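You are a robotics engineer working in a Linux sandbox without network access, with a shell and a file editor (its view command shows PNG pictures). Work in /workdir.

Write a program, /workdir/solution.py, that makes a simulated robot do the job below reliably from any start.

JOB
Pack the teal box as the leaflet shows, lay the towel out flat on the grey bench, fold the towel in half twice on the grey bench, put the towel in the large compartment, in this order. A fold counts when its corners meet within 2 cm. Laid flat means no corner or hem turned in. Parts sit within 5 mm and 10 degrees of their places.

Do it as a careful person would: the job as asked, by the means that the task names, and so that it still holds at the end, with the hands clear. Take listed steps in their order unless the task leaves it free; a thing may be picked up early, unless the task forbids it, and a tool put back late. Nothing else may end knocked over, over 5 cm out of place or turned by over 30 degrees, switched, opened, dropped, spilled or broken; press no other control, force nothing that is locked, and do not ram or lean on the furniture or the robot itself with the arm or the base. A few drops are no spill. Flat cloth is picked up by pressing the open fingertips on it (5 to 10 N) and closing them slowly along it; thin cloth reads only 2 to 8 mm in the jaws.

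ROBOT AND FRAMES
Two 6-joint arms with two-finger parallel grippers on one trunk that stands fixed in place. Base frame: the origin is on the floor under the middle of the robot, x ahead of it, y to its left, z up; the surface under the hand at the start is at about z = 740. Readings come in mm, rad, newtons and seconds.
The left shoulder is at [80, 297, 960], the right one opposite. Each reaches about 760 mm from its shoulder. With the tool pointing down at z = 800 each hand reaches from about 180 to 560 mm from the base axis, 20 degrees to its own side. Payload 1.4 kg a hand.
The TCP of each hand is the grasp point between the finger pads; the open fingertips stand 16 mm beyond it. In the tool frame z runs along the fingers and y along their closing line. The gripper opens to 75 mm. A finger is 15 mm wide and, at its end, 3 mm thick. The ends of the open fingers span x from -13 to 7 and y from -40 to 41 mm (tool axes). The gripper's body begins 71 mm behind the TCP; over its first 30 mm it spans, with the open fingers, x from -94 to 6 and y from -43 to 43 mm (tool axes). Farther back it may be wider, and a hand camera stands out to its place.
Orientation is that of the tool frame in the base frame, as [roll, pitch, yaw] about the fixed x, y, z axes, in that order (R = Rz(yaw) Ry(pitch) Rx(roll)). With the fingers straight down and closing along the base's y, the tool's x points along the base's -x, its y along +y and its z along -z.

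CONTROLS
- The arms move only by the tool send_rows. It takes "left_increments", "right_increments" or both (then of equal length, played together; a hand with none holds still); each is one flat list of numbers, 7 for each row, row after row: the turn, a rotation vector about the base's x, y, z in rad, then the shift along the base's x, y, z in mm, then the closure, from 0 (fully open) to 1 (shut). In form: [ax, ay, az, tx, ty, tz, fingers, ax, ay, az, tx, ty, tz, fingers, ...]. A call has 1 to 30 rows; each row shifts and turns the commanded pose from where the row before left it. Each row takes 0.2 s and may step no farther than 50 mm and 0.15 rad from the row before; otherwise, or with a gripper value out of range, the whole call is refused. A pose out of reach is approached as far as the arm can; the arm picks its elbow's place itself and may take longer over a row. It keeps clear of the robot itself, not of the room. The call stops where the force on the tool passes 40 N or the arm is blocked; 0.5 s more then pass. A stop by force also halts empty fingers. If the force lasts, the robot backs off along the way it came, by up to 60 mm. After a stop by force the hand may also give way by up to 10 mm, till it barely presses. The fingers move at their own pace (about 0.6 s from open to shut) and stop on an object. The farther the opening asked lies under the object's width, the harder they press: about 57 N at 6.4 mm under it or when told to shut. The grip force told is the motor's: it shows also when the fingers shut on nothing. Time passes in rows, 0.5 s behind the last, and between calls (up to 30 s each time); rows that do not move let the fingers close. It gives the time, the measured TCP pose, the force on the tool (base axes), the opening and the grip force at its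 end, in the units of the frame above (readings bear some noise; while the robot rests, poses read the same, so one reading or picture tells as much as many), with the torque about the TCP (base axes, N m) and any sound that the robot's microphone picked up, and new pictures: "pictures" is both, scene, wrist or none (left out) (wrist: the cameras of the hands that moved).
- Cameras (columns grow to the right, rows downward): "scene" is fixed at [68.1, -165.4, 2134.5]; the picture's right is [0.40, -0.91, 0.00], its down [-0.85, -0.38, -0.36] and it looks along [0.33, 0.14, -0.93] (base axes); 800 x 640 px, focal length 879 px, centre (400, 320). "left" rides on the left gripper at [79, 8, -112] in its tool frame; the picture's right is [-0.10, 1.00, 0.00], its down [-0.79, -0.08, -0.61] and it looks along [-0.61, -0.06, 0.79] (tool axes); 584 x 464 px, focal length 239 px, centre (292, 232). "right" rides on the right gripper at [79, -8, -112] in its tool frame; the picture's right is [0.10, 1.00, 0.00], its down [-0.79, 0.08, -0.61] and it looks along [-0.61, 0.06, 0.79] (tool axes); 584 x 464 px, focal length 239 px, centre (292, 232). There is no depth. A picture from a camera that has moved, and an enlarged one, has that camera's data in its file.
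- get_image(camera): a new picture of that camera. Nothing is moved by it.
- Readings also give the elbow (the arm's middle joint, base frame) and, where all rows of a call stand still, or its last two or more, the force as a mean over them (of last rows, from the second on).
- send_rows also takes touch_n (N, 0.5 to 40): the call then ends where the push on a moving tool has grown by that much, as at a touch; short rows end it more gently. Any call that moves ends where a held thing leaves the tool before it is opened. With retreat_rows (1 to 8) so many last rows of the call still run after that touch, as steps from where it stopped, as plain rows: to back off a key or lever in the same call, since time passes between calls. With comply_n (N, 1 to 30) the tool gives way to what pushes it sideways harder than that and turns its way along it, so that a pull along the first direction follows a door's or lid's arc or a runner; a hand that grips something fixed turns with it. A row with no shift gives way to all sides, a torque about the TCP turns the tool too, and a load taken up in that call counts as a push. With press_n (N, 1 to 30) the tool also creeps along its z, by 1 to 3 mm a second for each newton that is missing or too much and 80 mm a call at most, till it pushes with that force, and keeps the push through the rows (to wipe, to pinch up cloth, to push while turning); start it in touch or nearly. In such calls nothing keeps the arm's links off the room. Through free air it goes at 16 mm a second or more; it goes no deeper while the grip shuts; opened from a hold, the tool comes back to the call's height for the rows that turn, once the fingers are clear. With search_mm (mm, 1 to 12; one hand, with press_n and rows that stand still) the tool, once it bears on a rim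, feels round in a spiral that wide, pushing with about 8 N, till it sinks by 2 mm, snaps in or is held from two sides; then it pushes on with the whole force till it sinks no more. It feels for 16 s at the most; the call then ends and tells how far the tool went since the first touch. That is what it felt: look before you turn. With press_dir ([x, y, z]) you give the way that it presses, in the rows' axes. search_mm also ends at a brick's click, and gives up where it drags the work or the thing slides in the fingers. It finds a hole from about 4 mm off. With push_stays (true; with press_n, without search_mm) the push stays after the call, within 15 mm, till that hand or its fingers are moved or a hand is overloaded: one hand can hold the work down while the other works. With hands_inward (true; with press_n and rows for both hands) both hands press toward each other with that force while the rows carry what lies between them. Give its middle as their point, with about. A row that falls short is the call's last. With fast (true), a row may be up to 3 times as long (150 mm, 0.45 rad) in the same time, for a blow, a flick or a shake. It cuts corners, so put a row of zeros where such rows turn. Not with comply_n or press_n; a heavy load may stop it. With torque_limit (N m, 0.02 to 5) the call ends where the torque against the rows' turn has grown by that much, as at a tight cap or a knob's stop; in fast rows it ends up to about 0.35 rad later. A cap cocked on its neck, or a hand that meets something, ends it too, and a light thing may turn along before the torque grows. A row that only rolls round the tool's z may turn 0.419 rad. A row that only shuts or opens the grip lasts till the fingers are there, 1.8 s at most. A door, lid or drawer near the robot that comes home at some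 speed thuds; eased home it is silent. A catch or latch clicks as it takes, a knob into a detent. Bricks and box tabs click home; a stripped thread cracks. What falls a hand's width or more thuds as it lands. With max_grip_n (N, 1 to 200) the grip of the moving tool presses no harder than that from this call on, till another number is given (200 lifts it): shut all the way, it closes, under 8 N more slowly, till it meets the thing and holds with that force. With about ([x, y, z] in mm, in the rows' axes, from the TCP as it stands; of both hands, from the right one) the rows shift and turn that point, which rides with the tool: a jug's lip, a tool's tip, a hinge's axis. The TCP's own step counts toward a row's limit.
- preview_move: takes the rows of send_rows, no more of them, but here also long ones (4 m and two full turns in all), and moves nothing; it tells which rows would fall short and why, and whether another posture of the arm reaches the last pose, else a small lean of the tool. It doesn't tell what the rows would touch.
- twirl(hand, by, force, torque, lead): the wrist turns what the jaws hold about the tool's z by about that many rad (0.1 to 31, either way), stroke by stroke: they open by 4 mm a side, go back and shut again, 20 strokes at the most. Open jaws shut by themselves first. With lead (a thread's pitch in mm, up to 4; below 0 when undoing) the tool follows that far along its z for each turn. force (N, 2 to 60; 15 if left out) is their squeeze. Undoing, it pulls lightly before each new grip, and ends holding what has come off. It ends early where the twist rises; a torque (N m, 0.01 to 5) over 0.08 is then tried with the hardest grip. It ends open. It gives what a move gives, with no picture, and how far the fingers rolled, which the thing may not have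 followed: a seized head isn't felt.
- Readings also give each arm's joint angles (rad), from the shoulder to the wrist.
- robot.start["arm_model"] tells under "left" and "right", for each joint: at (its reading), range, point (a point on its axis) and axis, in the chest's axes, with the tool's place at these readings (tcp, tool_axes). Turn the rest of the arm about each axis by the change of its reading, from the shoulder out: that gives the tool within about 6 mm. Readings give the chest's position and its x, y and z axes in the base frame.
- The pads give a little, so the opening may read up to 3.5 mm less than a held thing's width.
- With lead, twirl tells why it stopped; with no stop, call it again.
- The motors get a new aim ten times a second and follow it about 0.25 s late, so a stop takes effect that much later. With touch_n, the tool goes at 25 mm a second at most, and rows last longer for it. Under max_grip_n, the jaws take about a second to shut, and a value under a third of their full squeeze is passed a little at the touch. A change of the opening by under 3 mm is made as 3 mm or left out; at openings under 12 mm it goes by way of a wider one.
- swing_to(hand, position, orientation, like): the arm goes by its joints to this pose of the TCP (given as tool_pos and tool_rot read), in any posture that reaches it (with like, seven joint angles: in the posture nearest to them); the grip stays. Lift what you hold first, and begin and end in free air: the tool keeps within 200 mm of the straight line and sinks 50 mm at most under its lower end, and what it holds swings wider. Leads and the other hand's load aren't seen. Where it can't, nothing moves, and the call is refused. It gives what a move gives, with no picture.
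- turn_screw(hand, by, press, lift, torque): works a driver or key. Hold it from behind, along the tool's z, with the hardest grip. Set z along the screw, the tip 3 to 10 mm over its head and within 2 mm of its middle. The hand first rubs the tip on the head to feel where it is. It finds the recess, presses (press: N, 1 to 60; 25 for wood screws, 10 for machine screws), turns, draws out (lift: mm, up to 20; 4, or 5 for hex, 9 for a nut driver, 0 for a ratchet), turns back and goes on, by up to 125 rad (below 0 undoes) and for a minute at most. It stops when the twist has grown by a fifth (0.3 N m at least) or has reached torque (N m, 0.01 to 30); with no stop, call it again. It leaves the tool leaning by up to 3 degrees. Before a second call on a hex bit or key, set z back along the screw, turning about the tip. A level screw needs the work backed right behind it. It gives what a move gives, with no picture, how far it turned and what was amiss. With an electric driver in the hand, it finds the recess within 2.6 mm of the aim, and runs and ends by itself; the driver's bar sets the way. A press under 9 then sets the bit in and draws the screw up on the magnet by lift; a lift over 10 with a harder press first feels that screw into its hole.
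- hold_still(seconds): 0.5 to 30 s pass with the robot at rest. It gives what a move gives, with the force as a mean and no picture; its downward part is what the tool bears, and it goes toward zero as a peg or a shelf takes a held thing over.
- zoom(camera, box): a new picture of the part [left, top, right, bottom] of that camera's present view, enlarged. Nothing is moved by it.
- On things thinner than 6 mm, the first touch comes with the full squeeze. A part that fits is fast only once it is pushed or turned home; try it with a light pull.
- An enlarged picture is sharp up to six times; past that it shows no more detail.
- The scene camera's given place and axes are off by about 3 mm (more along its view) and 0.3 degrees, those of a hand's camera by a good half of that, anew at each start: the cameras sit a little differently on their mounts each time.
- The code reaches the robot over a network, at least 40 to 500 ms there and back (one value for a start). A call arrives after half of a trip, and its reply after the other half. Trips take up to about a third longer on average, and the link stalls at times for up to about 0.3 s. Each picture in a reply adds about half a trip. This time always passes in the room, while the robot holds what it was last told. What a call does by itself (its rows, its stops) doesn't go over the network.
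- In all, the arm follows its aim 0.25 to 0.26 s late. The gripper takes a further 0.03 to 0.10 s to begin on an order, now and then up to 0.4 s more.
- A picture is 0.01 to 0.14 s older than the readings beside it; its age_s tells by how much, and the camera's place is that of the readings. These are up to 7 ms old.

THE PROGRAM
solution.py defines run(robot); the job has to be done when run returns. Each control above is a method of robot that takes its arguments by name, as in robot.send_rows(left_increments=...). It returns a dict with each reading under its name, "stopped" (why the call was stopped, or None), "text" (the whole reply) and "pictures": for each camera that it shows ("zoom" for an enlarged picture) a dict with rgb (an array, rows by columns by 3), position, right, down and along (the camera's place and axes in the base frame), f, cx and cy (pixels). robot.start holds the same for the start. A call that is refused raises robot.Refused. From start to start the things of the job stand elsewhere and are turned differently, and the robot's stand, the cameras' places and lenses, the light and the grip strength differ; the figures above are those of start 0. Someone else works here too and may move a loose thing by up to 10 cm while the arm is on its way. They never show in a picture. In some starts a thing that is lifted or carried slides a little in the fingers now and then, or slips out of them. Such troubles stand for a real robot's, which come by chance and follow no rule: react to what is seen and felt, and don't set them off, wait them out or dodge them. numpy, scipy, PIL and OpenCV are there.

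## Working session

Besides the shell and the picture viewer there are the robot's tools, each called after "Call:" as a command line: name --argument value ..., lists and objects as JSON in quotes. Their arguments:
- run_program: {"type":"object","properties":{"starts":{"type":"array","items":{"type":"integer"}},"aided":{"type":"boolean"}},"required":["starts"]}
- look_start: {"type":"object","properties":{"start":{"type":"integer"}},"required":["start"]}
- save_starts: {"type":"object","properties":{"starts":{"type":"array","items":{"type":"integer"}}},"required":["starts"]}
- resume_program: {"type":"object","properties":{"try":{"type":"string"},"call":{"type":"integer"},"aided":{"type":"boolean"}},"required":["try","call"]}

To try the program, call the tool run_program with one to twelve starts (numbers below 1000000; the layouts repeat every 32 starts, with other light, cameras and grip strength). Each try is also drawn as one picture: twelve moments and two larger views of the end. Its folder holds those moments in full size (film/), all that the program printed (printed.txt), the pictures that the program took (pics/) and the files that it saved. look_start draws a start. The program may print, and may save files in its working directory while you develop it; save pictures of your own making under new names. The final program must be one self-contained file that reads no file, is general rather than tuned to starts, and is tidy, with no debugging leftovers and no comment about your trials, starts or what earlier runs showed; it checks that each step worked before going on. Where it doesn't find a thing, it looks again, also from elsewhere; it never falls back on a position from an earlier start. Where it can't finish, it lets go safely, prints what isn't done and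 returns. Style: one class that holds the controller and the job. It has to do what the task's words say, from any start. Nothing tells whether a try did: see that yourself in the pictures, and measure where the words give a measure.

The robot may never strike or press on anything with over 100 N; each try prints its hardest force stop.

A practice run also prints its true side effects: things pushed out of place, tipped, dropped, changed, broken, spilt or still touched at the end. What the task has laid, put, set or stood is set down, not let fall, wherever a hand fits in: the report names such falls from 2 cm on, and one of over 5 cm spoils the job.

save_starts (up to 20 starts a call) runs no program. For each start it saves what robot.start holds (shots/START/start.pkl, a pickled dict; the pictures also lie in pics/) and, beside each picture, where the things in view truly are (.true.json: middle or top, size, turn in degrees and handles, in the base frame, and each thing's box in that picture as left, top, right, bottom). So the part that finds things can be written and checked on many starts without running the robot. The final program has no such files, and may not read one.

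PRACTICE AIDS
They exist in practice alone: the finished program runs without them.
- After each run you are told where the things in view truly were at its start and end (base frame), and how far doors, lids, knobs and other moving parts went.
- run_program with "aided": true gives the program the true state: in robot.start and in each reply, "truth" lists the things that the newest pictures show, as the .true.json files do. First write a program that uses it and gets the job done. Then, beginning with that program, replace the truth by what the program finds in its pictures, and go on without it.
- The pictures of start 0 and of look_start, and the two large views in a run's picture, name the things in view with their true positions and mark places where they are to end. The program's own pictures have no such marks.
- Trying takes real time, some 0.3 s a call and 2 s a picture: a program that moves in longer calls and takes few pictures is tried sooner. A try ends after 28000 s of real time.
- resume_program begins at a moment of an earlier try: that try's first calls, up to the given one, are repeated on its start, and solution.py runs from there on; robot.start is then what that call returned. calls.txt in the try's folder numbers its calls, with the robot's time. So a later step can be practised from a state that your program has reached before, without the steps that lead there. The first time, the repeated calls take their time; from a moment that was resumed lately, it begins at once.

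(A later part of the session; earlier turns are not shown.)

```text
truly, parts that move: white mailer right inner wall turns from 90 (shut) to 0 (open) degrees: 0 at the start, 0 to 0 on the way, 0 at the end; white mailer right lid wing turns from 90 (shut) to 0 (open) degrees: 0 at the start, 0 to 0 on the way, 0 at the end; white mailer right wall top turns from 90 (shut) to 0 (open) degrees: 0 at the start, 0 to 0 on the way, 0 at the end; white mailer lid turns from 90 (shut) to 0 (open) degrees: -0 at the start, -0 to -0 on the way, -0 at the end; white mailer right front ear turns from 90 (shut) to 0 (open) degrees: -0 at the start, -0 to -0 on the way, -0 at the end; white mailer right outer wall turns from 90 (shut) to 0 (open) degrees: -0 at the start, -0 to -0 on the way, -0 at the end; white mailer front wall turns from 90 (shut) to 0 (open) degrees: 0 at the start, 0 to 0 on the way, 0 at the end; white mailer right back ear turns from 90 (shut) to 0 (open) degrees: 0 at the start, 0 to 0 on the way, 0 at the end
the fingers did not catch the towel
Done: the box is packed and the folded towel lies in it.

start 95: the program ran to its end; ended at 2373 s after 881 calls; force stops 0; side effects: none; picture: runs/066_start95/film.png
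truly, at the start (base frame, mm): foam inlay middle [512.0, 97.0, 750.0], turned -73.0 degrees; orange lotion bottle middle [204.0, 123.0, 772.0], turned -151.0 degrees; blue lotion bottle middle [384.0, 117.0, 772.0], turned -94.0 degrees; green lotion bottle middle [172.0, 244.0, 772.0], turned -52.0 degrees; red lotion bottle middle [308.0, 190.0, 772.0], turned -85.0 degrees; purple wrapped soap middle [244.0, 192.0, 762.0], turned 132.0 degrees; pink wrapped soap middle [389.0, 204.0, 762.0], turned 123.0 degrees; cream wrapped soap middle [326.0, 123.0, 762.0], turned 93.0 degrees; towel middle [333.0, -61.0, 762.0], its own corners [[303.0, 7.0, 755.0], [369.0, -53.0, 742.0], [352.0, 9.0, 743.0], [229.0, -154.0, 743.0]], 23% lying open; grey bench top [495.0, -230.0, 740.0], turned -90.0 degrees; large compartment top [292.0, 380.0, 744.0], turned -90.0 degrees; yellow t-shirt middle [397.0, -440.0, 762.0], its own corners (two of the hem, then the upper outer ends) [[346.0, -463.0, 743.0], [401.0, -434.0, 742.0], [429.0, -502.0, 741.0], [353.0, -325.0, 741.0]], the middle of its top edge [442.0, -405.0, 742.0], 22% lying open; teal box middle [340.0, 380.0, 758.0], turned -90.0 degrees; gift box leaflet middle [705.0, 126.0, 873.0], turned -91.0 degrees
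truly, at the end (base frame, mm): foam inlay middle [440.0, 378.0, 754.0], turned -91.0 degrees; orange lotion bottle middle [463.0, 449.0, 776.0], turned 15.0 degrees; blue lotion bottle middle [461.0, 402.0, 776.0], turned -61.0 degrees; green lotion bottle middle [461.0, 355.0, 776.0], turned 81.0 degrees; red lotion bottle middle [461.0, 309.0, 776.0], turned -53.0 degrees; purple wrapped soap middle [420.0, 443.0, 766.0], turned 90.0 degrees; pink wrapped soap middle [419.0, 379.0, 766.0], turned 89.0 degrees; cream wrapped soap middle [417.0, 316.0, 766.0], turned 90.0 degrees; towel middle [285.0, 381.0, 757.0], its own corners [[212.0, 314.0, 747.0], [217.0, 308.0, 752.0], [213.0, 307.0, 763.0], [209.0, 321.0, 763.0]], 26% lying open; grey bench top [495.0, -230.0, 740.0], turned -90.0 degrees; large compartment top [291.0, 379.0, 744.0], turned -90.0 degrees; white mailer right inner wall middle [210.0, 621.0, 741.0], turned to 0.0 degrees (shut 90.0, open 0.0); white mailer right wall top middle [210.0, 655.0, 741.0], turned to 0.0 degrees (shut 90.0, open 0.0); white mailer right front ear middle [123.0, 700.0, 741.0], turned to -0.0 degrees (shut 90.0, open 0.0); white mailer right outer wall middle [210.0, 690.0, 741.0], turned to -0.0 degrees (shut 90.0, open 0.0); white mailer right back ear middle [297.0, 700.0, 741.0], turned to 0.0 degrees (shut 90.0, open 0.0)
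truly, parts that move: white mailer right front ear turns from 90 (shut) to 0 (open) degrees: -0 at the start, -0 to -0 on the way, -0 at the end; white mailer right outer wall turns from 90 (shut) to 0 (open) degrees: -0 at the start, -0 to -0 on the way, -0 at the end; white mailer front wall turns from 90 (shut) to 0 (open) degrees: 0 at the start, 0 to 0 on the way, 0 at the end; white mailer right inner wall turns from 90 (shut) to 0 (open) degrees: 0 at the start, 0 to 0 on the way, 0 at the end; white mailer right wall top turns from 90 (shut) to 0 (open) degrees: 0 at the start, 0 to 0 on the way, 0 at the end; white mailer right back ear turns from 90 (shut) to 0 (open) degrees: 0 at the start, 0 to 0 on the way, 0 at the end; white mailer right lid wing turns from 90 (shut) to 0 (open) degrees: 0 at the start, 0 to 0 on the way, 0 at the end
the fingers caught two layers
the fingers caught two layers
the fingers caught two layers
the fingers caught two layers
Done: the box is packed and the folded towel lies in it.

start 92: the program ran to its end; ended at 2092 s after 887 calls; force stops 0; side effects: none; picture: runs/066_start92/film.png
truly, at the start (base frame, mm): foam inlay middle [635.0, 95.0, 750.0], turned -90.0 degrees; orange lotion bottle middle [380.0, 117.0, 772.0], turned 9.0 degrees; blue lotion bottle middle [532.0, 101.0, 772.0], turned 67.0 degrees; green lotion bottle middle [720.0, 146.0, 772.0], turned -85.0 degrees; red lotion bottle middle [490.0, 186.0, 772.0], turned 92.0 degrees; purple wrapped soap middle [552.0, 175.0, 762.0], turned -87.0 degrees; pink wrapped soap middle [337.0, 63.0, 762.0], turned -177.0 degrees; cream wrapped soap middle [434.0, 164.0, 762.0], turned 85.0 degrees; towel middle [469.0, -142.0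, 762.0], its own corners [[434.0, -82.0, 761.0], [501.0, -122.0, 742.0], [507.0, -72.0, 747.0], [379.0, -252.0, 743.0]], 23% lying open; grey bench top [645.0, -280.0, 740.0], turned -90.0 degrees; large compartment top [442.0, 330.0, 744.0], turned -90.0 degrees; teal box middle [490.0, 330.0, 758.0], turned -90.0 degrees; white mailer right inner wall middle [360.0, 571.0, 741.0], turned to 0.0 degrees (shut 90.0, open 0.0)
truly, at the end (base frame, mm): foam inlay middle [574.0, 328.0, 754.0], turned -93.0 degrees; orange lotion bottle middle [598.0, 398.0, 776.0], turned 50.0 degrees; blue lotion bottle middle [596.0, 351.0, 776.0], turned 79.0 degrees; green lotion bottle middle [595.0, 302.0, 776.0], turned -70.0 degrees; red lotion bottle middle [592.0, 257.0, 776.0], turned 96.0 degrees; purple wrapped soap middle [555.0, 393.0, 766.0], turned -93.0 degrees; pink wrapped soap middle [552.0, 330.0, 766.0], turned -93.0 degrees; cream wrapped soap middle [549.0, 267.0, 766.0], turned 87.0 degrees; towel middle [422.0, 334.0, 756.0], its own corners [[342.0, 273.0, 747.0], [341.0, 273.0, 753.0], [346.0, 272.0, 764.0], [343.0, 285.0, 767.0]], 26% lying open; grey bench top [645.0, -280.0, 740.0], turned -90.0 degrees; large compartment top [424.0, 334.0, 744.0], turned -92.0 degrees; white mailer right front ear middle [273.0, 650.0, 741.0], turned to -0.0 degrees (shut 90.0, open 0.0); white mailer front wall middle [272.0, 760.0, 741.0], turned to 0.0 degrees (shut 90.0, open 0.0); white mailer right wall top middle [360.0, 605.0, 741.0], turned to 0.0 degrees (shut 90.0, open 0.0); white mailer right inner wall middle [360.0, 571.0, 741.0], turned to 0.0 degrees (shut 90.0, open 0.0); white mailer right outer wall middle [360.0, 640.0, 741.0], turned to -0.0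 degrees (shut 90.0, open 0.0)
truly, parts that move: white mailer right inner wall turns from 90 (shut) to 0 (open) degrees: 0 at the start, 0 to 0 on the way, 0 at the end; white mailer right front ear turns from 90 (shut) to 0 (open) degrees: -0 at the start, -0 to -0 on the way, -0 at the end; white mailer front wall turns from 90 (shut) to 0 (open) degrees: 0 at the start, 0 to 0 on the way, 0 at the end; white mailer right wall top turns from 90 (shut) to 0 (open) degrees: 0 at the start, 0 to 0 on the way, 0 at the end; white mailer right outer wall turns from 90 (shut) to 0 (open) degrees: -0 at the start, -0 to -0 on the way, -0 at the end; white mailer right back ear turns from 90 (shut) to 0 (open) degrees: 0 at the start, 0 to 0 on the way, 0 at the end; white mailer right lid wing turns from 90 (shut) to 0 (open) degrees: 0 at the start, 0 to 0 on the way, 0 at the end
no hand reaches the green
no hand reaches the green
no hand reaches the green
no hand reaches the green
the box is not where it was
the fingers did not catch the towel
the corners of the second fold do not meet
the fingers did not catch the towel
Done: the box is packed and the folded towel lies in it.

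start 72: the program ran to its end; ended at 4822 s after 2017 calls; force stops 0; side effects: none; picture: runs/066_start72/film.png
truly, at the start (base frame, mm): foam inlay middle [610.0, -97.0, 750.0], turned 81.0 degrees; orange lotion bottle middle [313.0, 56.0, 772.0], turned 119.0 degrees; blue lotion bottle middle [508.0, 26.0, 772.0], turned -91.0 degrees; green lotion bottle middle [451.0, 30.0, 772.0], turned -93.0 degrees; red lotion bottle middle [391.0, 20.0, 772.0], turned -101.0 degrees; purple wrapped soap middle [427.0, 146.0, 762.0], turned -4.0 degrees; pink wrapped soap middle [484.0, 125.0, 762.0], turned -110.0 degrees; cream wrapped soap middle [407.0, 89.0, 762.0], turned -168.0 degrees; towel middle [428.0, -143.0, 762.0], its own corners [[413.0, -67.0, 766.0], [473.0, -133.0, 743.0], [455.0, -66.0, 743.0], [333.0, -256.0, 744.0]], 27% lying open; grey bench top [595.0, -330.0, 740.0], turned -90.0 degrees; large compartment top [392.0, 280.0, 744.0], turned -90.0 degrees; teal box middle [440.0, 280.0, 758.0], turned -90.0 degrees; yellow t-shirt middle [497.0, -540.0, 762.0], its own corners (two of the hem, then the upper outer ends) [[446.0, -563.0, 743.0], [501.0, -534.0, 742.0], [529.0, -602.0, 741.0], [453.0, -425.0, 741.0]], the middle of its top edge [542.0, -505.0, 742.0], 22% lying open
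truly, at the end (base frame, mm): foam inlay middle [595.0, 271.0, 754.0], turned -84.0 degrees; orange lotion bottle middle [608.0, 345.0, 776.0], turned 123.0 degrees; blue lotion bottle middle [614.0, 297.0, 776.0], turned -70.0 degrees; green lotion bottle middle [618.0, 251.0, 776.0], turned -39.0 degrees; red lotion bottle middle [623.0, 202.0, 776.0], turned -21.0 degrees; purple wrapped soap middle [569.0, 330.0, 766.0], turned 96.0 degrees; pink wrapped soap middle [573.0, 269.0, 766.0], turned 96.0 degrees; cream wrapped soap middle [580.0, 206.0, 766.0], turned -84.0 degrees; towel middle [602.0, -82.0, 747.0], its own corners [[449.0, -92.0, 743.0], [649.0, 115.0, 748.0], [507.0, -47.0, 749.0], [645.0, -290.0, 761.0]], 56% lying open; grey bench top [595.0, -330.0, 740.0], turned -90.0 degrees; pink sample box middle [445.0, 505.0, 748.0], turned 0.0 degrees; white mailer right lid wing middle [485.0, 610.0, 741.0], turned to 0.0 degrees (shut 90.0, open 0.0); yellow t-shirt middle [497.0, -540.0, 762.0], its own corners (two of the hem, then the upper outer ends) [[446.0, -563.0, 743.0], [501.0, -534.0, 742.0], [529.0, -602.0, 741.0], [453.0, -425.0, 741.0]], the middle of its top edge [542.0, -505.0, 742.0], 22% lying open
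truly, parts that move: white mailer right inner wall turns from 90 (shut) to 0 (open) degrees: 0 at the start, 0 to 0 on the way, 0 at the end; white mailer right lid wing turns from 90 (shut) to 0 (open) degrees: 0 at the start, 0 to 0 on the way, 0 at the end; white mailer right back ear turns from 90 (shut) to 0 (open) degrees: 0 at the start, 0 to 0 on the way, 0 at the end; white mailer tuck flap turns from 90 (shut) to 0 (open) degrees: -0 at the start, -0 to -0 on the way, -0 at the end; white mailer right wall top turns from 90 (shut) to 0 (open) degrees: 0 at the start, 0 to 0 on the way, 0 at the end; white mailer right outer wall turns from 90 (shut) to 0 (open) degrees: -0 at the start, -0 to -0 on the way, -0 at the end; white mailer right front ear turns from 90 (shut) to 0 (open) degrees: -0 at the start, -0 to -0 on the way, -0 at the end; white mailer front wall turns from 90 (shut) to 0 (open) degrees: 0 at the start, 0 to 0 on the way, 0 at the end
the red is not where it was
the red does not go into its place
the red does not go into its place
the red does not go into its place
the left hand does not reach the towel there
the fingers did not catch the towel
the left hand does not reach the towel there
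the fingers did not catch the towel
the fingers did not catch the towel
the left hand does not reach the towel there
the fingers did not catch the towel
the left hand does not get to the towel
the fingers did not catch the towel
the fingers did not catch the towel
the left hand does not reach the towel there
the fingers did not catch the towel
the arm was stopped: stopped in row 27 (left hand): the arm was blocked; the commanded pose is now the measured one
the fingers did not catch the towel
the left hand does not reach the towel there
the fingers did not catch the towel
the fingers did not catch the towel
the arm was stopped: stopped in row 30 (left hand): the arm was blocked; the commanded pose is now the measured one
the fingers did not catch the towel
the fingers did not catch the towel
the left hand does not reach the towel there
Not done: folding and stowing the towel, the last check of the box (the towel does not lie folded in the box).

start 66: the program ran to its end; ended at 1839 s after 844 calls; force stops 0; side effects: none; picture: runs/066_start66/film.png
truly, at the start (base frame, mm): foam inlay middle [504.0, 174.0, 750.0], turned -83.0 degrees; orange lotion bottle middle [201.0, 158.0, 772.0], turned -74.0 degrees; blue lotion bottle middle [697.0, 61.0, 772.0], turned 20.0 degrees; green lotion bottle middle [307.0, 171.0, 772.0], turned -53.0 degrees; red lotion bottle middle [402.0, 244.0, 772.0], turned 178.0 degrees; purple wrapped soap middle [396.0, 187.0, 762.0], turned -17.0 degrees; pink wrapped soap middle [621.0, 288.0, 762.0], turned 63.0 degrees; cream wrapped soap middle [267.0, 285.0, 762.0], turned -93.0 degrees; towel middle [438.0, -42.0, 764.0], its own corners [[401.0, 31.0, 744.0], [469.0, -26.0, 743.0], [445.0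, 33.0, 743.0], [358.0, -145.0, 743.0]], 22% lying open; grey bench top [545.0, -180.0, 740.0], turned -90.0 degrees; large compartment top [342.0, 430.0, 744.0], turned -90.0 degrees; teal box middle [390.0, 430.0, 758.0], turned -90.0 degrees; yellow t-shirt middle [447.0, -390.0, 762.0], its own corners (two of the hem, then the upper outer ends) [[396.0, -413.0, 743.0], [451.0, -384.0, 742.0], [479.0, -452.0, 741.0], [403.0, -275.0, 741.0]], the middle of its top edge [492.0, -355.0, 742.0], 22% lying open; pink sample box middle [395.0, 655.0, 748.0], turned 0.0 degrees; gift box leaflet middle [766.0, 311.0, 873.0], turned -93.0 degrees
truly, at the end (base frame, mm): foam inlay middle [490.0, 427.0, 754.0], turned -91.0 degrees; orange lotion bottle middle [511.0, 497.0, 776.0], turned 75.0 degrees; blue lotion bottle middle [511.0, 449.0, 776.0], turned 38.0 degrees; green lotion bottle middle [511.0, 403.0, 776.0], turned 36.0 degrees; red lotion bottle middle [511.0, 357.0, 776.0], turned -119.0 degrees; purple wrapped soap middle [470.0, 491.0, 766.0], turned 90.0 degrees; pink wrapped soap middle [467.0, 428.0, 766.0], turned 89.0 degrees; cream wrapped soap middle [468.0, 364.0, 766.0], turned -90.0 degrees; towel middle [339.0, 432.0, 757.0], its own corners [[263.0, 374.0, 769.0], [264.0, 360.0, 747.0], [269.0, 361.0, 753.0], [273.0, 359.0, 758.0]], 25% lying open; grey bench top [545.0, -180.0, 740.0], turned -90.0 degrees; large compartment top [341.0, 428.0, 744.0], turned -90.0 degrees; white mailer right inner wall middle [260.0, 671.0, 741.0], turned to 0.0 degrees (shut 90.0, open 0.0); white mailer right front ear middle [173.0, 750.0, 741.0], turned to -0.0 degrees (shut 90.0, open 0.0); white mailer right wall top middle [260.0, 705.0, 741.0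], turned to 0.0 degrees (shut 90.0, open 0.0); white mailer right outer wall middle [260.0, 740.0, 741.0], turned to -0.0 degrees (shut 90.0, open 0.0); pink sample box middle [395.0, 655.0, 748.0], turned 0.0 degrees
truly, parts that move: white mailer right inner wall turns from 90 (shut) to 0 (open) degrees: 0 at the start, 0 to 0 on the way, 0 at the end; white mailer right front ear turns from 90 (shut) to 0 (open) degrees: -0 at the start, -0 to -0 on the way, -0 at the end; white mailer right wall top turns from 90 (shut) to 0 (open) degrees: 0 at the start, 0 to 0 on the way, 0 at the end; white mailer right outer wall turns from 90 (shut) to 0 (open) degrees: -0 at the start, -0 to -0 on the way, -0 at the end; white mailer right lid wing turns from 90 (shut) to 0 (open) degrees: 0 at the start, 0 to 0 on the way, 0 at the end; white mailer right back ear turns from 90 (shut) to 0 (open) degrees: 0 at the start, 0 to 0 on the way, 0 at the end
the corners of the second fold do not meet
the arm does not reach that far
the fingers caught two layers
Done: the box is packed and the folded towel lies in it.

start 67: the program ran to its end; ended at 4831 s after 1787 calls; force stops 0; side effects: none; picture: runs/066_start67/film.png
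truly, at the start (base frame, mm): foam inlay middle [653.0, 183.0, 750.0], turned -96.0 degrees; orange lotion bottle middle [333.0, 217.0, 772.0], turned -135.0 degrees; blue lotion bottle middle [550.0, 219.0, 772.0], turned -91.0 degrees; green lotion bottle middle [477.0, 215.0, 772.0], turned -97.0 degrees; red lotion bottle middle [394.0, 243.0, 772.0], turned 6.0 degrees; purple wrapped soap middle [452.0, 308.0, 762.0], turned 50.0 degrees; pink wrapped soap middle [550.0, 294.0, 762.0], turned -116.0 degrees; cream wrapped soap middle [394.0, 306.0, 762.0], turned -86.0 degrees; towel middle [462.0, 58.0, 764.0], its own corners [[426.0, 131.0, 743.0], [492.0, 72.0, 743.0], [470.0, 132.0, 743.0], [382.0, -40.0, 743.0]], 22% lying open; grey bench top [645.0, -130.0, 740.0], turned -90.0 degrees; large compartment top [442.0, 480.0, 744.0], turned -90.0 degrees; teal box middle [490.0, 480.0, 758.0], turned -90.0 degrees
truly, at the end (base frame, mm): foam inlay middle [588.0, 477.0, 754.0], turned -90.0 degrees; orange lotion bottle middle [609.0, 548.0, 776.0], turned -106.0 degrees; blue lotion bottle middle [608.0, 501.0, 776.0], turned -77.0 degrees; green lotion bottle middle [608.0, 454.0, 776.0], turned -65.0 degrees; red lotion bottle middle [608.0, 405.0, 776.0], turned 68.0 degrees; purple wrapped soap middle [565.0, 542.0, 766.0], turned 90.0 degrees; pink wrapped soap middle [566.0, 477.0, 766.0], turned -91.0 degrees; cream wrapped soap middle [566.0, 414.0, 766.0], turned -91.0 degrees; towel middle [435.0, 69.0, 750.0], its own corners [[449.0, 75.0, 744.0], [449.0, -132.0, 743.0], [447.0, 35.0, 743.0], [432.0, 269.0, 750.0]], 58% lying open; grey bench top [645.0, -130.0, 740.0], turned -90.0 degrees; large compartment top [440.0, 479.0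, 744.0], turned -90.0 degrees; white mailer right inner wall middle [360.0, 721.0, 741.0], turned to 0.0 degrees (shut 90.0, open 0.0); white mailer right wall top middle [360.0, 755.0, 741.0], turned to 0.0 degrees (shut 90.0, open 0.0); white mailer right outer wall middle [360.0, 790.0, 741.0], turned to -0.0 degrees (shut 90.0, open 0.0); teal box middle [488.0, 479.0, 758.0], turned -90.0 degrees; pink sample box middle [495.0, 705.0, 748.0], turned 0.0 degrees
truly, parts that move: white mailer right inner wall turns from 90 (shut) to 0 (open) degrees: 0 at the start, 0 to 0 on the way, 0 at the end; white mailer right wall top turns from 90 (shut) to 0 (open) degrees: 0 at the start, 0 to 0 on the way, 0 at the end; white mailer right outer wall turns from 90 (shut) to 0 (open) degrees: -0 at the start, -0 to -0 on the way, -0 at the end; white mailer right back ear turns from 90 (shut) to 0 (open) degrees: 0 at the start, 0 to 0 on the way, 0 at the end; white mailer right front ear turns from 90 (shut) to 0 (open) degrees: -0 at the start, -0 to -0 on the way, -0 at the end; white mailer front wall turns from 90 (shut) to 0 (open) degrees: 0 at the start, 0 to 0 on the way, 0 at the end; white mailer right lid wing turns from 90 (shut) to 0 (open) degrees: 0 at the start, 0 to 0 on the way, 0 at the end
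the right hand does not get to the towel
the fingers did not catch the towel
the fingers did not catch the towel
the fingers did not catch the towel
the corners of the second fold do not meet
the corners of the second fold do not meet
the arm was stopped: stopped in row 7 (right hand): the held thing left the tool; the commanded pose is now the measured one
the corners of the second fold do not meet
the fingers did not catch the towel
the fingers caught two layers
the fingers did not catch the towel
the arm was stopped: stopped in row 11 (right hand): the arm was blocked; the commanded pose is now the measured one
the arm was stopped: stopped in row 28 (right hand): the arm was blocked; the commanded pose is now the measured one
the fingers did not catch the towel
the fingers did not catch the towel
the fingers caught two layers
Not done: folding and stowing the towel, the last check of the box (the towel does not lie folded in the box).

start 69: the program ran to its end; ended at 2912 s after 1072 calls; force stops 0; side effects: none; picture: runs/066_start69/film.png
truly, at the start (base frame, mm): foam inlay middle [618.0, 186.0, 750.0], turned 97.0 degrees; orange lotion bottle middle [375.0, 230.0, 772.0], turned 4.0 degrees; blue lotion bottle middle [341.0, 160.0, 772.0], turned 142.0 degrees; green lotion bottle middle [338.0, 275.0, 772.0], turned -86.0 degrees; red lotion bottle middle [256.0, 100.0, 772.0], turned -4.0 degrees; purple wrapped soap middle [449.0, 184.0, 762.0], turned 65.0 degrees; pink wrapped soap middle [519.0, 203.0, 762.0], turned 39.0 degrees; cream wrapped soap middle [274.0, 248.0, 762.0], turned -40.0 degrees; towel middle [412.0, -41.0, 762.0], its own corners [[379.0, 26.0, 748.0], [442.0, -23.0, 742.0], [443.0, 30.0,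 745.0], [326.0, -154.0, 743.0]], 23% lying open; grey bench top [595.0, -180.0, 740.0], turned -90.0 degrees; large compartment top [392.0, 430.0, 744.0], turned -90.0 degrees; teal box middle [440.0, 430.0, 758.0], turned -90.0 degrees; yellow t-shirt middle [497.0, -390.0, 762.0], its own corners (two of the hem, then the upper outer ends) [[447.0, -413.0, 743.0], [501.0, -384.0, 742.0], [530.0, -452.0, 741.0], [453.0, -275.0, 741.0]], the middle of its top edge [542.0, -355.0, 742.0], 22% lying open
truly, at the end (base frame, mm): foam inlay middle [537.0, 423.0, 754.0], turned -91.0 degrees; orange lotion bottle middle [560.0, 493.0, 776.0], turned 62.0 degrees; blue lotion bottle middle [560.0, 446.0, 776.0], turned 171.0 degrees; green lotion bottle middle [559.0, 401.0, 776.0], turned -82.0 degrees; red lotion bottle middle [558.0, 354.0, 776.0], turned 54.0 degrees; purple wrapped soap middle [517.0, 487.0, 766.0], turned 89.0 degrees; pink wrapped soap middle [516.0, 423.0, 766.0], turned 89.0 degrees; cream wrapped soap middle [515.0, 360.0, 766.0], turned -91.0 degrees; towel middle [383.0, 432.0, 756.0], its own corners [[315.0, 364.0, 764.0], [303.0, 368.0, 757.0], [302.0, 371.0, 750.0], [310.0, 377.0, 765.0]], 27% lying open; grey bench top [595.0, -180.0, 740.0], turned -90.0 degrees; large compartment top [388.0, 427.0, 744.0], turned -91.0 degrees; white mailer right inner wall middle [310.0, 671.0, 741.0], turned to 0.0 degrees (shut 90.0, open 0.0); white mailer right wall top middle [310.0, 705.0, 741.0], turned to 0.0 degrees (shut 90.0, open 0.0); white mailer right outer wall middle [310.0, 740.0, 741.0], turned to -0.0 degrees (shut 90.0, open 0.0); white mailer right back ear middle [396.0, 750.0, 741.0], turned to 0.0 degrees (shut 90.0, open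 0.0); pink sample box middle [445.0, 655.0, 748.0], turned 0.0 degrees
truly, parts that move: white mailer right front ear turns from 90 (shut) to 0 (open) degrees: -0 at the start, -0 to -0 on the way, -0 at the end; white mailer right inner wall turns from 90 (shut) to 0 (open) degrees: 0 at the start, 0 to 0 on the way, 0 at the end; white mailer right wall top turns from 90 (shut) to 0 (open) degrees: 0 at the start, 0 to 0 on the way, 0 at the end; white mailer right outer wall turns from 90 (shut) to 0 (open) degrees: -0 at the start, -0 to -0 on the way, -0 at the end; white mailer right back ear turns from 90 (shut) to 0 (open) degrees: 0 at the start, 0 to 0 on the way, 0 at the end; white mailer right lid wing turns from 90 (shut) to 0 (open) degrees: 0 at the start, 0 to 0 on the way, 0 at the end; white mailer front wall turns from 90 (shut) to 0 (open) degrees: 0 at the start, 0 to 0 on the way, 0 at the end
the arm was stopped: stopped in row 6 (left hand): the held thing left the tool; the commanded pose is now the measured one
the corners of the second fold do not meet
the fingers caught two layers
the fingers caught two layers
the fingers did not catch the towel
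the fingers did not catch the towel
Done: the box is packed and the folded towel lies in it.

start 71: the program ran to its end; ended at 1950 s after 843 calls; force stops 0; side effects: none; picture: runs/066_start71/film.png
truly, at the start (base frame, mm): foam inlay middle [506.0, 109.0, 750.0], turned -90.0 degrees; orange lotion bottle middle [280.0, 64.0, 772.0], turned -130.0 degrees; blue lotion bottle middle [610.0, 125.0, 772.0], turned -174.0 degrees; green lotion bottle middle [241.0, 158.0, 772.0], turned 166.0 degrees; red lotion bottle middle [305.0, 135.0, 772.0], turned -177.0 degrees; purple wrapped soap middle [350.0, 165.0, 762.0], turned -90.0 degrees; pink wrapped soap middle [385.0, 103.0, 762.0], turned -7.0 degrees; cream wrapped soap middle [412.0, 181.0, 762.0], turned 151.0 degrees; towel middle [370.0, -147.0, 762.0], its own corners [[283.0, -88.0, 760.0], [412.0, -129.0, 742.0], [396.0, -69.0, 743.0], [277.0, -243.0, 743.0]], 26% lying open; grey bench top [545.0, -280.0, 740.0], turned -90.0 degrees; large compartment top [342.0, 330.0, 744.0], turned -90.0 degrees; teal box middle [390.0, 330.0, 758.0], turned -90.0 degrees; yellow t-shirt middle [447.0, -490.0, 762.0], its own corners (two of the hem, then the upper outer ends) [[397.0, -513.0, 743.0], [451.0, -484.0, 742.0], [480.0, -552.0, 741.0], [403.0, -375.0, 741.0]], the middle of its top edge [493.0, -455.0, 742.0], 22% lying open
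truly, at the end (base frame, mm): foam inlay middle [489.0, 326.0, 754.0], turned -90.0 degrees; orange lotion bottle middle [511.0, 396.0, 776.0], turned -40.0 degrees; blue lotion bottle middle [511.0, 350.0, 776.0], turned 173.0 degrees; green lotion bottle middle [512.0, 303.0, 776.0], turned -60.0 degrees; red lotion bottle middle [511.0, 257.0, 776.0], turned -147.0 degrees; purple wrapped soap middle [466.0, 389.0, 766.0], turned -90.0 degrees; pink wrapped soap middle [468.0, 325.0, 766.0], turned 90.0 degrees; cream wrapped soap middle [468.0, 264.0, 766.0], turned 91.0 degrees; towel middle [338.0, 331.0, 756.0], its own corners [[265.0, 262.0, 748.0], [264.0, 273.0, 767.0], [268.0, 262.0, 765.0], [265.0, 259.0, 753.0]], 26% lying open; grey bench top [545.0, -280.0, 740.0], turned -90.0 degrees; large compartment top [340.0, 327.0, 744.0], turned -90.0 degrees; white mailer right inner wall middle [260.0, 571.0, 741.0], turned to 0.0 degrees (shut 90.0, open 0.0); pink sample box middle [395.0, 555.0, 748.0], turned 0.0 degrees; yellow t-shirt middle [447.0, -490.0, 762.0], its own corners (two of the hem, then the upper outer ends) [[397.0, -513.0, 743.0], [451.0, -484.0, 742.0], [480.0, -552.0, 741.0], [403.0, -375.0, 741.0]], the middle of its top edge [493.0, -455.0, 742.0], 22% lying open; white mailer right lid wing middle [435.0, 660.0, 741.0], turned to 0.0 degrees (shut 90.0, open 0.0); teal box middle [388.0, 326.0, 758.0], turned -90.0 degrees
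truly, parts that move: white mailer right lid wing turns from 90 (shut) to 0 (open) degrees: 0 at the start, 0 to 0 on the way, 0 at the end; white mailer right inner wall turns from 90 (shut) to 0 (open) degrees: 0 at the start, 0 to 0 on the way, 0 at the end; white mailer right wall top turns from 90 (shut) to 0 (open) degrees: 0 at the start, 0 to 0 on the way, 0 at the end; white mailer right outer wall turns from 90 (shut) to 0 (open) degrees: -0 at the start, -0 to -0 on the way, -0 at the end; white mailer right back ear turns from 90 (shut) to 0 (open) degrees: 0 at the start, 0 to 0 on the way, 0 at the end; white mailer back wall turns from 90 (shut) to 0 (open) degrees: -0 at the start, -0 to -0 on the way, -0 at the end; white mailer right front ear turns from 90 (shut) to 0 (open) degrees: -0 at the start, -0 to -0 on the way, -0 at the end; white mailer front wall turns from 90 (shut) to 0 (open) degrees: 0 at the start, 0 to 0 on the way, 0 at the end
the pink is not where it was
the fingers caught two layers
Done: the box is packed and the folded towel lies in it.

start 80: the program ran to its end; ended at 4816 s after 2193 calls; force stops 4, the hardest at 40 N; side effects: face towel on the floor; picture: runs/066_start80/film.png
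truly, at the start (base frame, mm): foam inlay middle [631.0, 28.0, 750.0], turned -88.0 degrees; orange lotion bottle middle [486.0, 87.0, 772.0], turned 87.0 degrees; blue lotion bottle middle [530.0, 31.0, 772.0], turned -94.0 degrees; green lotion bottle middle [541.0, 84.0, 772.0], turned 175.0 degrees; red lotion bottle middle [488.0, 136.0, 772.0], turned -115.0 degrees; purple wrapped soap middle [408.0, 114.0, 762.0], turned 108.0 degrees; pink wrapped soap middle [716.0, -67.0, 762.0], turned -93.0 degrees; cream wrapped soap middle [338.0, 99.0, 762.0], turned -53.0 degrees; towel middle [481.0, -121.0, 763.0], its own corners [[452.0, -49.0, 767.0], [517.0, -110.0, 742.0], [498.0, -51.0, 743.0], [379.0, -214.0, 743.0]], 24% lying open; grey bench top [645.0, -330.0, 740.0], turned -90.0 degrees; large compartment top [442.0, 280.0, 744.0], turned -90.0 degrees; white mailer right inner wall middle [360.0, 521.0, 741.0], turned to 0.0 degrees (shut 90.0, open 0.0); white mailer right wall top middle [360.0, 555.0, 741.0], turned to 0.0 degrees (shut 90.0, open 0.0); white mailer right front ear middle [273.0, 600.0, 741.0], turned to -0.0 degrees (shut 90.0, open 0.0); white mailer right outer wall middle [360.0, 590.0, 741.0], turned to -0.0 degrees (shut 90.0, open 0.0); pink sample box middle [495.0, 505.0, 748.0], turned 0.0 degrees
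truly, at the end (base frame, mm): foam inlay middle [589.0, 278.0, 754.0], turned -91.0 degrees; orange lotion bottle middle [610.0, 349.0, 776.0], turned 87.0 degrees; blue lotion bottle middle [610.0, 301.0, 776.0], turned -64.0 degrees; green lotion bottle middle [609.0, 254.0, 776.0], turned -169.0 degrees; red lotion bottle middle [609.0, 208.0, 776.0], turned -113.0 degrees; purple wrapped soap middle [568.0, 342.0, 766.0], turned 89.0 degrees; pink wrapped soap middle [566.0, 277.0, 766.0], turned -91.0 degrees; cream wrapped soap middle [566.0, 215.0, 766.0], turned -91.0 degrees; towel middle [254.0, -8.0, 33.0], its own corners [[204.0, 27.0, 74.0], [320.0, -154.0, 3.0], [296.0, -37.0, 3.0], [303.0, 5.0, 23.0]], 29% lying open; grey bench top [645.0, -330.0, 740.0], turned -90.0 degrees; large compartment top [441.0, 279.0, 744.0], turned -90.0 degrees; white mailer right front ear middle [273.0, 600.0, 741.0], turned to -0.0 degrees (shut 90.0, open 0.0); white mailer front wall middle [272.0, 710.0, 741.0], turned to 0.0 degrees (shut 90.0, open 0.0); white mailer right outer wall middle [360.0, 590.0, 741.0], turned to -0.0 degrees (shut 90.0, open 0.0); white mailer right wall top middle [360.0, 555.0, 741.0], turned to 0.0 degrees (shut 90.0, open 0.0); white mailer right inner wall middle [360.0, 521.0, 741.0], turned to 0.0 degrees (shut 90.0, open 0.0)
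truly, parts that move: white mailer right inner wall turns from 90 (shut) to 0 (open) degrees: 0 at the start, 0 to 0 on the way, 0 at the end; white mailer right wall top turns from 90 (shut) to 0 (open) degrees: 0 at the start, 0 to 0 on the way, 0 at the end; white mailer right front ear turns from 90 (shut) to 0 (open) degrees: -0 at the start, -0 to -0 on the way, -0 at the end; white mailer right outer wall turns from 90 (shut) to 0 (open) degrees: -0 at the start, -0 to -0 on the way, -0 at the end; white mailer front wall turns from 90 (shut) to 0 (open) degrees: 0 at the start, 0 to 0 on the way, 0 at the end; white mailer right lid wing turns from 90 (shut) to 0 (open) degrees: 0 at the start, 0 to 0 on the way, 0 at the end; white mailer right back ear turns from 90 (shut) to 0 (open) degrees: 0 at the start, 0 to 0 on the way, 0 at the end
ch the towel
the towel is not where it was
the fingers did not catch the towel
the fingers did not catch the towel
the towel is not where it was
the towel is not where it was
the fingers did not catch the towel
the fingers did not catch the towel
the towel is not where it was
the towel is not where it was
the fingers did not catch the towel
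the fingers did not catch the towel
the towel is not where it was
the fingers did not catch the towel
the fingers did not catch the towel
the fingers did not catch the towel
the fingers did not catch the towel
the fingers did not catch the towel
the fingers did not catch the towel
the fingers did not catch the towel
the fingers did not catch the towel
the fingers did not catch the towel
the fingers did not catch the towel
the fingers did not catch the towel
the fingers did not catch the towel
the towel is not where it was
the fingers did not catch the towel
the fingers did not catch the towel
the towel is not where it was
the fingers did not catch the towel
the fingers did not catch the towel
the fingers did not catch the towel
the fingers did not catch the towel
the fingers did not catch the towel
the fingers did not catch the towel
the fingers did not catch the towel
the fingers did not catch the towel
the fingers did not catch the towel
the fingers did not catch the towel
the fingers did not catch the towel
the fingers did not catch the towel
the fingers did not catch the towel
the fingers did not catch the towel
the fingers did not catch the towel
the fingers did not catch the towel
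the towel is not where it was
the fingers did not catch the towel
the fingers did not catch the towel
the fingers did not catch the towel
the fingers did not catch the towel
the fingers did not catch the towel
the fingers did not catch the towel
the fingers did not catch the towel
the fingers did not catch the towel
the fingers did not catch the towel
the fingers did not catch the towel
the towel is not where it was
the fingers did not catch the towel
the fingers did not catch the towel
the fingers did not catch the towel
the fingers did not catch the towel
the fingers did not catch the towel
the fingers did not catch the towel
the fingers did not catch the towel
the fingers did not catch the towel
the towel is not where it was
the fingers did not catch the towel
the fingers did not catch the towel
the towel is not where it was
Not done: folding and stowing the towel, the last check of the box (the towel does not lie folded in the box).

start 90: the program ran to its end; ended at 1505 s after 609 calls; force stops 0; side effects: none; picture: runs/066_start90/film.png
truly, at the start (base frame, mm): foam inlay middle [608.0, 55.0, 750.0], turned -100.0 degrees; orange lotion bottle middle [268.0, 87.0, 772.0], turned -173.0 degrees; blue lotion bottle middle [414.0, 108.0, 772.0], turned 49.0 degrees; green lotion bottle middle [270.0, -13.0, 772.0], turned -138.0 degrees; red lotion bottle middle [387.0, 168.0, 772.0], turned 81.0 degrees; purple wrapped soap middle [348.0, 81.0, 762.0], turned 27.0 degrees; pink wrapped soap middle [471.0, 68.0, 762.0], turned 174.0 degrees; cream wrapped soap middle [270.0, 163.0, 762.0], turned 110.0 degrees; towel middle [428.0, -151.0, 763.0], its own corners [[392.0, -85.0, 774.0], [468.0, -139.0, 742.0], [442.0, -77.0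, 743.0], [331.0, -245.0, 743.0]], 24% lying open; grey bench top [595.0, -280.0, 740.0], turned -90.0 degrees; large compartment top [392.0, 330.0, 744.0], turned -90.0 degrees; teal box middle [440.0, 330.0, 758.0], turned -90.0 degrees; pink sample box middle [445.0, 555.0, 748.0], turned 0.0 degrees; white mailer right inner wall middle [310.0, 571.0, 741.0], turned to 0.0 degrees (shut 90.0, open 0.0)
truly, at the end (base frame, mm): foam inlay middle [538.0, 330.0, 754.0], turned -90.0 degrees; orange lotion bottle middle [560.0, 399.0, 776.0], turned -54.0 degrees; blue lotion bottle middle [561.0, 352.0, 776.0], turned 125.0 degrees; green lotion bottle middle [560.0, 306.0, 776.0], turned -77.0 degrees; red lotion bottle middle [561.0, 259.0, 776.0], turned 98.0 degrees; purple wrapped soap middle [515.0, 393.0, 766.0], turned 90.0 degrees; pink wrapped soap middle [516.0, 331.0, 766.0], turned -90.0 degrees; cream wrapped soap middle [517.0, 266.0, 766.0], turned 90.0 degrees; towel middle [391.0, 331.0, 757.0], its own corners [[326.0, 257.0, 764.0], [319.0, 271.0, 767.0], [316.0, 263.0, 747.0], [317.0, 262.0, 753.0]], 26% lying open; grey bench top [595.0, -280.0, 740.0], turned -90.0 degrees; large compartment top [390.0, 329.0, 744.0], turned -90.0 degrees; white mailer right front ear middle [223.0, 650.0, 741.0], turned to -0.0 degrees (shut 90.0, open 0.0); white mailer right inner wall middle [310.0, 571.0, 741.0], turned to 0.0 degrees (shut 90.0, open 0.0); white mailer right wall top middle [310.0, 605.0, 741.0], turned to 0.0 degrees (shut 90.0, open 0.0); white mailer right outer wall middle [310.0, 640.0, 741.0], turned to -0.0 degrees (shut 90.0, open 0.0); white mailer front wall middle [222.0, 760.0, 741.0], turned to 0.0 degrees (shut 90.0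, open 0.0)
truly, parts that move: white mailer right inner wall turns from 90 (shut) to 0 (open) degrees: 0 at the start, 0 to 0 on the way, 0 at the end; white mailer right front ear turns from 90 (shut) to 0 (open) degrees: -0 at the start, -0 to -0 on the way, -0 at the end; white mailer right wall top turns from 90 (shut) to 0 (open) degrees: 0 at the start, 0 to 0 on the way, 0 at the end; white mailer right outer wall turns from 90 (shut) to 0 (open) degrees: -0 at the start, -0 to -0 on the way, -0 at the end; white mailer front wall turns from 90 (shut) to 0 (open) degrees: 0 at the start, 0 to 0 on the way, 0 at the end; white mailer right lid wing turns from 90 (shut) to 0 (open) degrees: 0 at the start, 0 to 0 on the way, 0 at the end; white mailer right back ear turns from 90 (shut) to 0 (open) degrees: 0 at the start, 0 to 0 on the way, 0 at the end
Done: the box is packed and the folded towel lies in it.
```

```bash
cd /workdir; ls runs | tail -15; wc -l src/*.py; cat runs/066_start80/printed.txt | head -80
```

```text
065_start53
065_start56
065_start62
066_start42
066_start62
066_start66
066_start67
066_start69
066_start71
066_start72
066_start80
066_start90
066_start92
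066_start93
066_start95
    69 src/a_head.py
   304 src/b_geom.py
   315 src/c_vis.py
   107 src/d_cloth.py
   127 src/d_plan.py
   213 src/e_ctl.py
   281 src/f_see.py
   261 src/g_pack.py
   522 src/h_towel.py
     8 src/z_run.py
  2207 total
the towel slipped out of the fingers
the fingers did not catch the towel
the towel is not where it was
the fingers did not catch the towel
the fingers did not catch the towel
the fingers did not catch the towel
the fingers did not catch the towel
the towel is not where it was
the fingers did not catch the towel
the fingers did not catch the towel
the fingers did not catch the towel
the fingers did not catch the towel
the fingers did not catch the towel
the fingers did not catch the towel
the towel is not where it was
the towel is not where it was
the fingers did not catch the towel
the towel is not where it was
the fingers did not catch the towel
the fingers did not catch the towel
the fingers did not catch the towel
the towel is not where it was
the towel is not where it was
the fingers did not catch the towel
the fingers did not catch the towel
the fingers did not catch the towel
the fingers did not catch the towel
the fingers did not catch the towel
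the fingers did not catch the towel
the fingers did not catch the towel
the fingers did not catch the towel
the towel is not where it was
the fingers did not catch the towel
the fingers did not catch the towel
the towel is not where it was
the towel is not where it was
the fingers did not catch the towel
the towel is not where it was
the fingers did not catch the towel
the fingers did not catch the towel
the fingers did not catch the towel
the towel is not where it was
the towel is not where it was
the towel is not where it was
the fingers did not catch the towel
the fingers did not catch the towel
the towel is not where it was
the towel is not where it was
the fingers did not catch the towel
the fingers did not catch the towel
the fingers did not catch the towel
the fingers did not catch the towel
the fingers did not catch the towel
the fingers did not catch the towel
the fingers did not catch the towel
the fingers did not catch the towel
the fingers did not catch the towel
the fingers did not catch the towel
the fingers did not catch the towel
the fingers did not catch the towel
the fingers did not catch the towel
the fingers did not catch the towel
the fingers did not catch the towel
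the towel is not where it was
the fingers did not catch the towel
the fingers did not catch the towel
the fingers did not catch the towel
the towel is not where it was
the fingers did not catch the towel
the fingers did not catch the towel
the towel is not where it was
the towel is not where it was
the fingers did not catch the towel
the fingers did not catch the towel
the towel is not where it was
the towel is not where it was
the fingers did not catch the towel
the fingers did not catch the towel
the towel is not where it was
the fingers did not catch the towel
```

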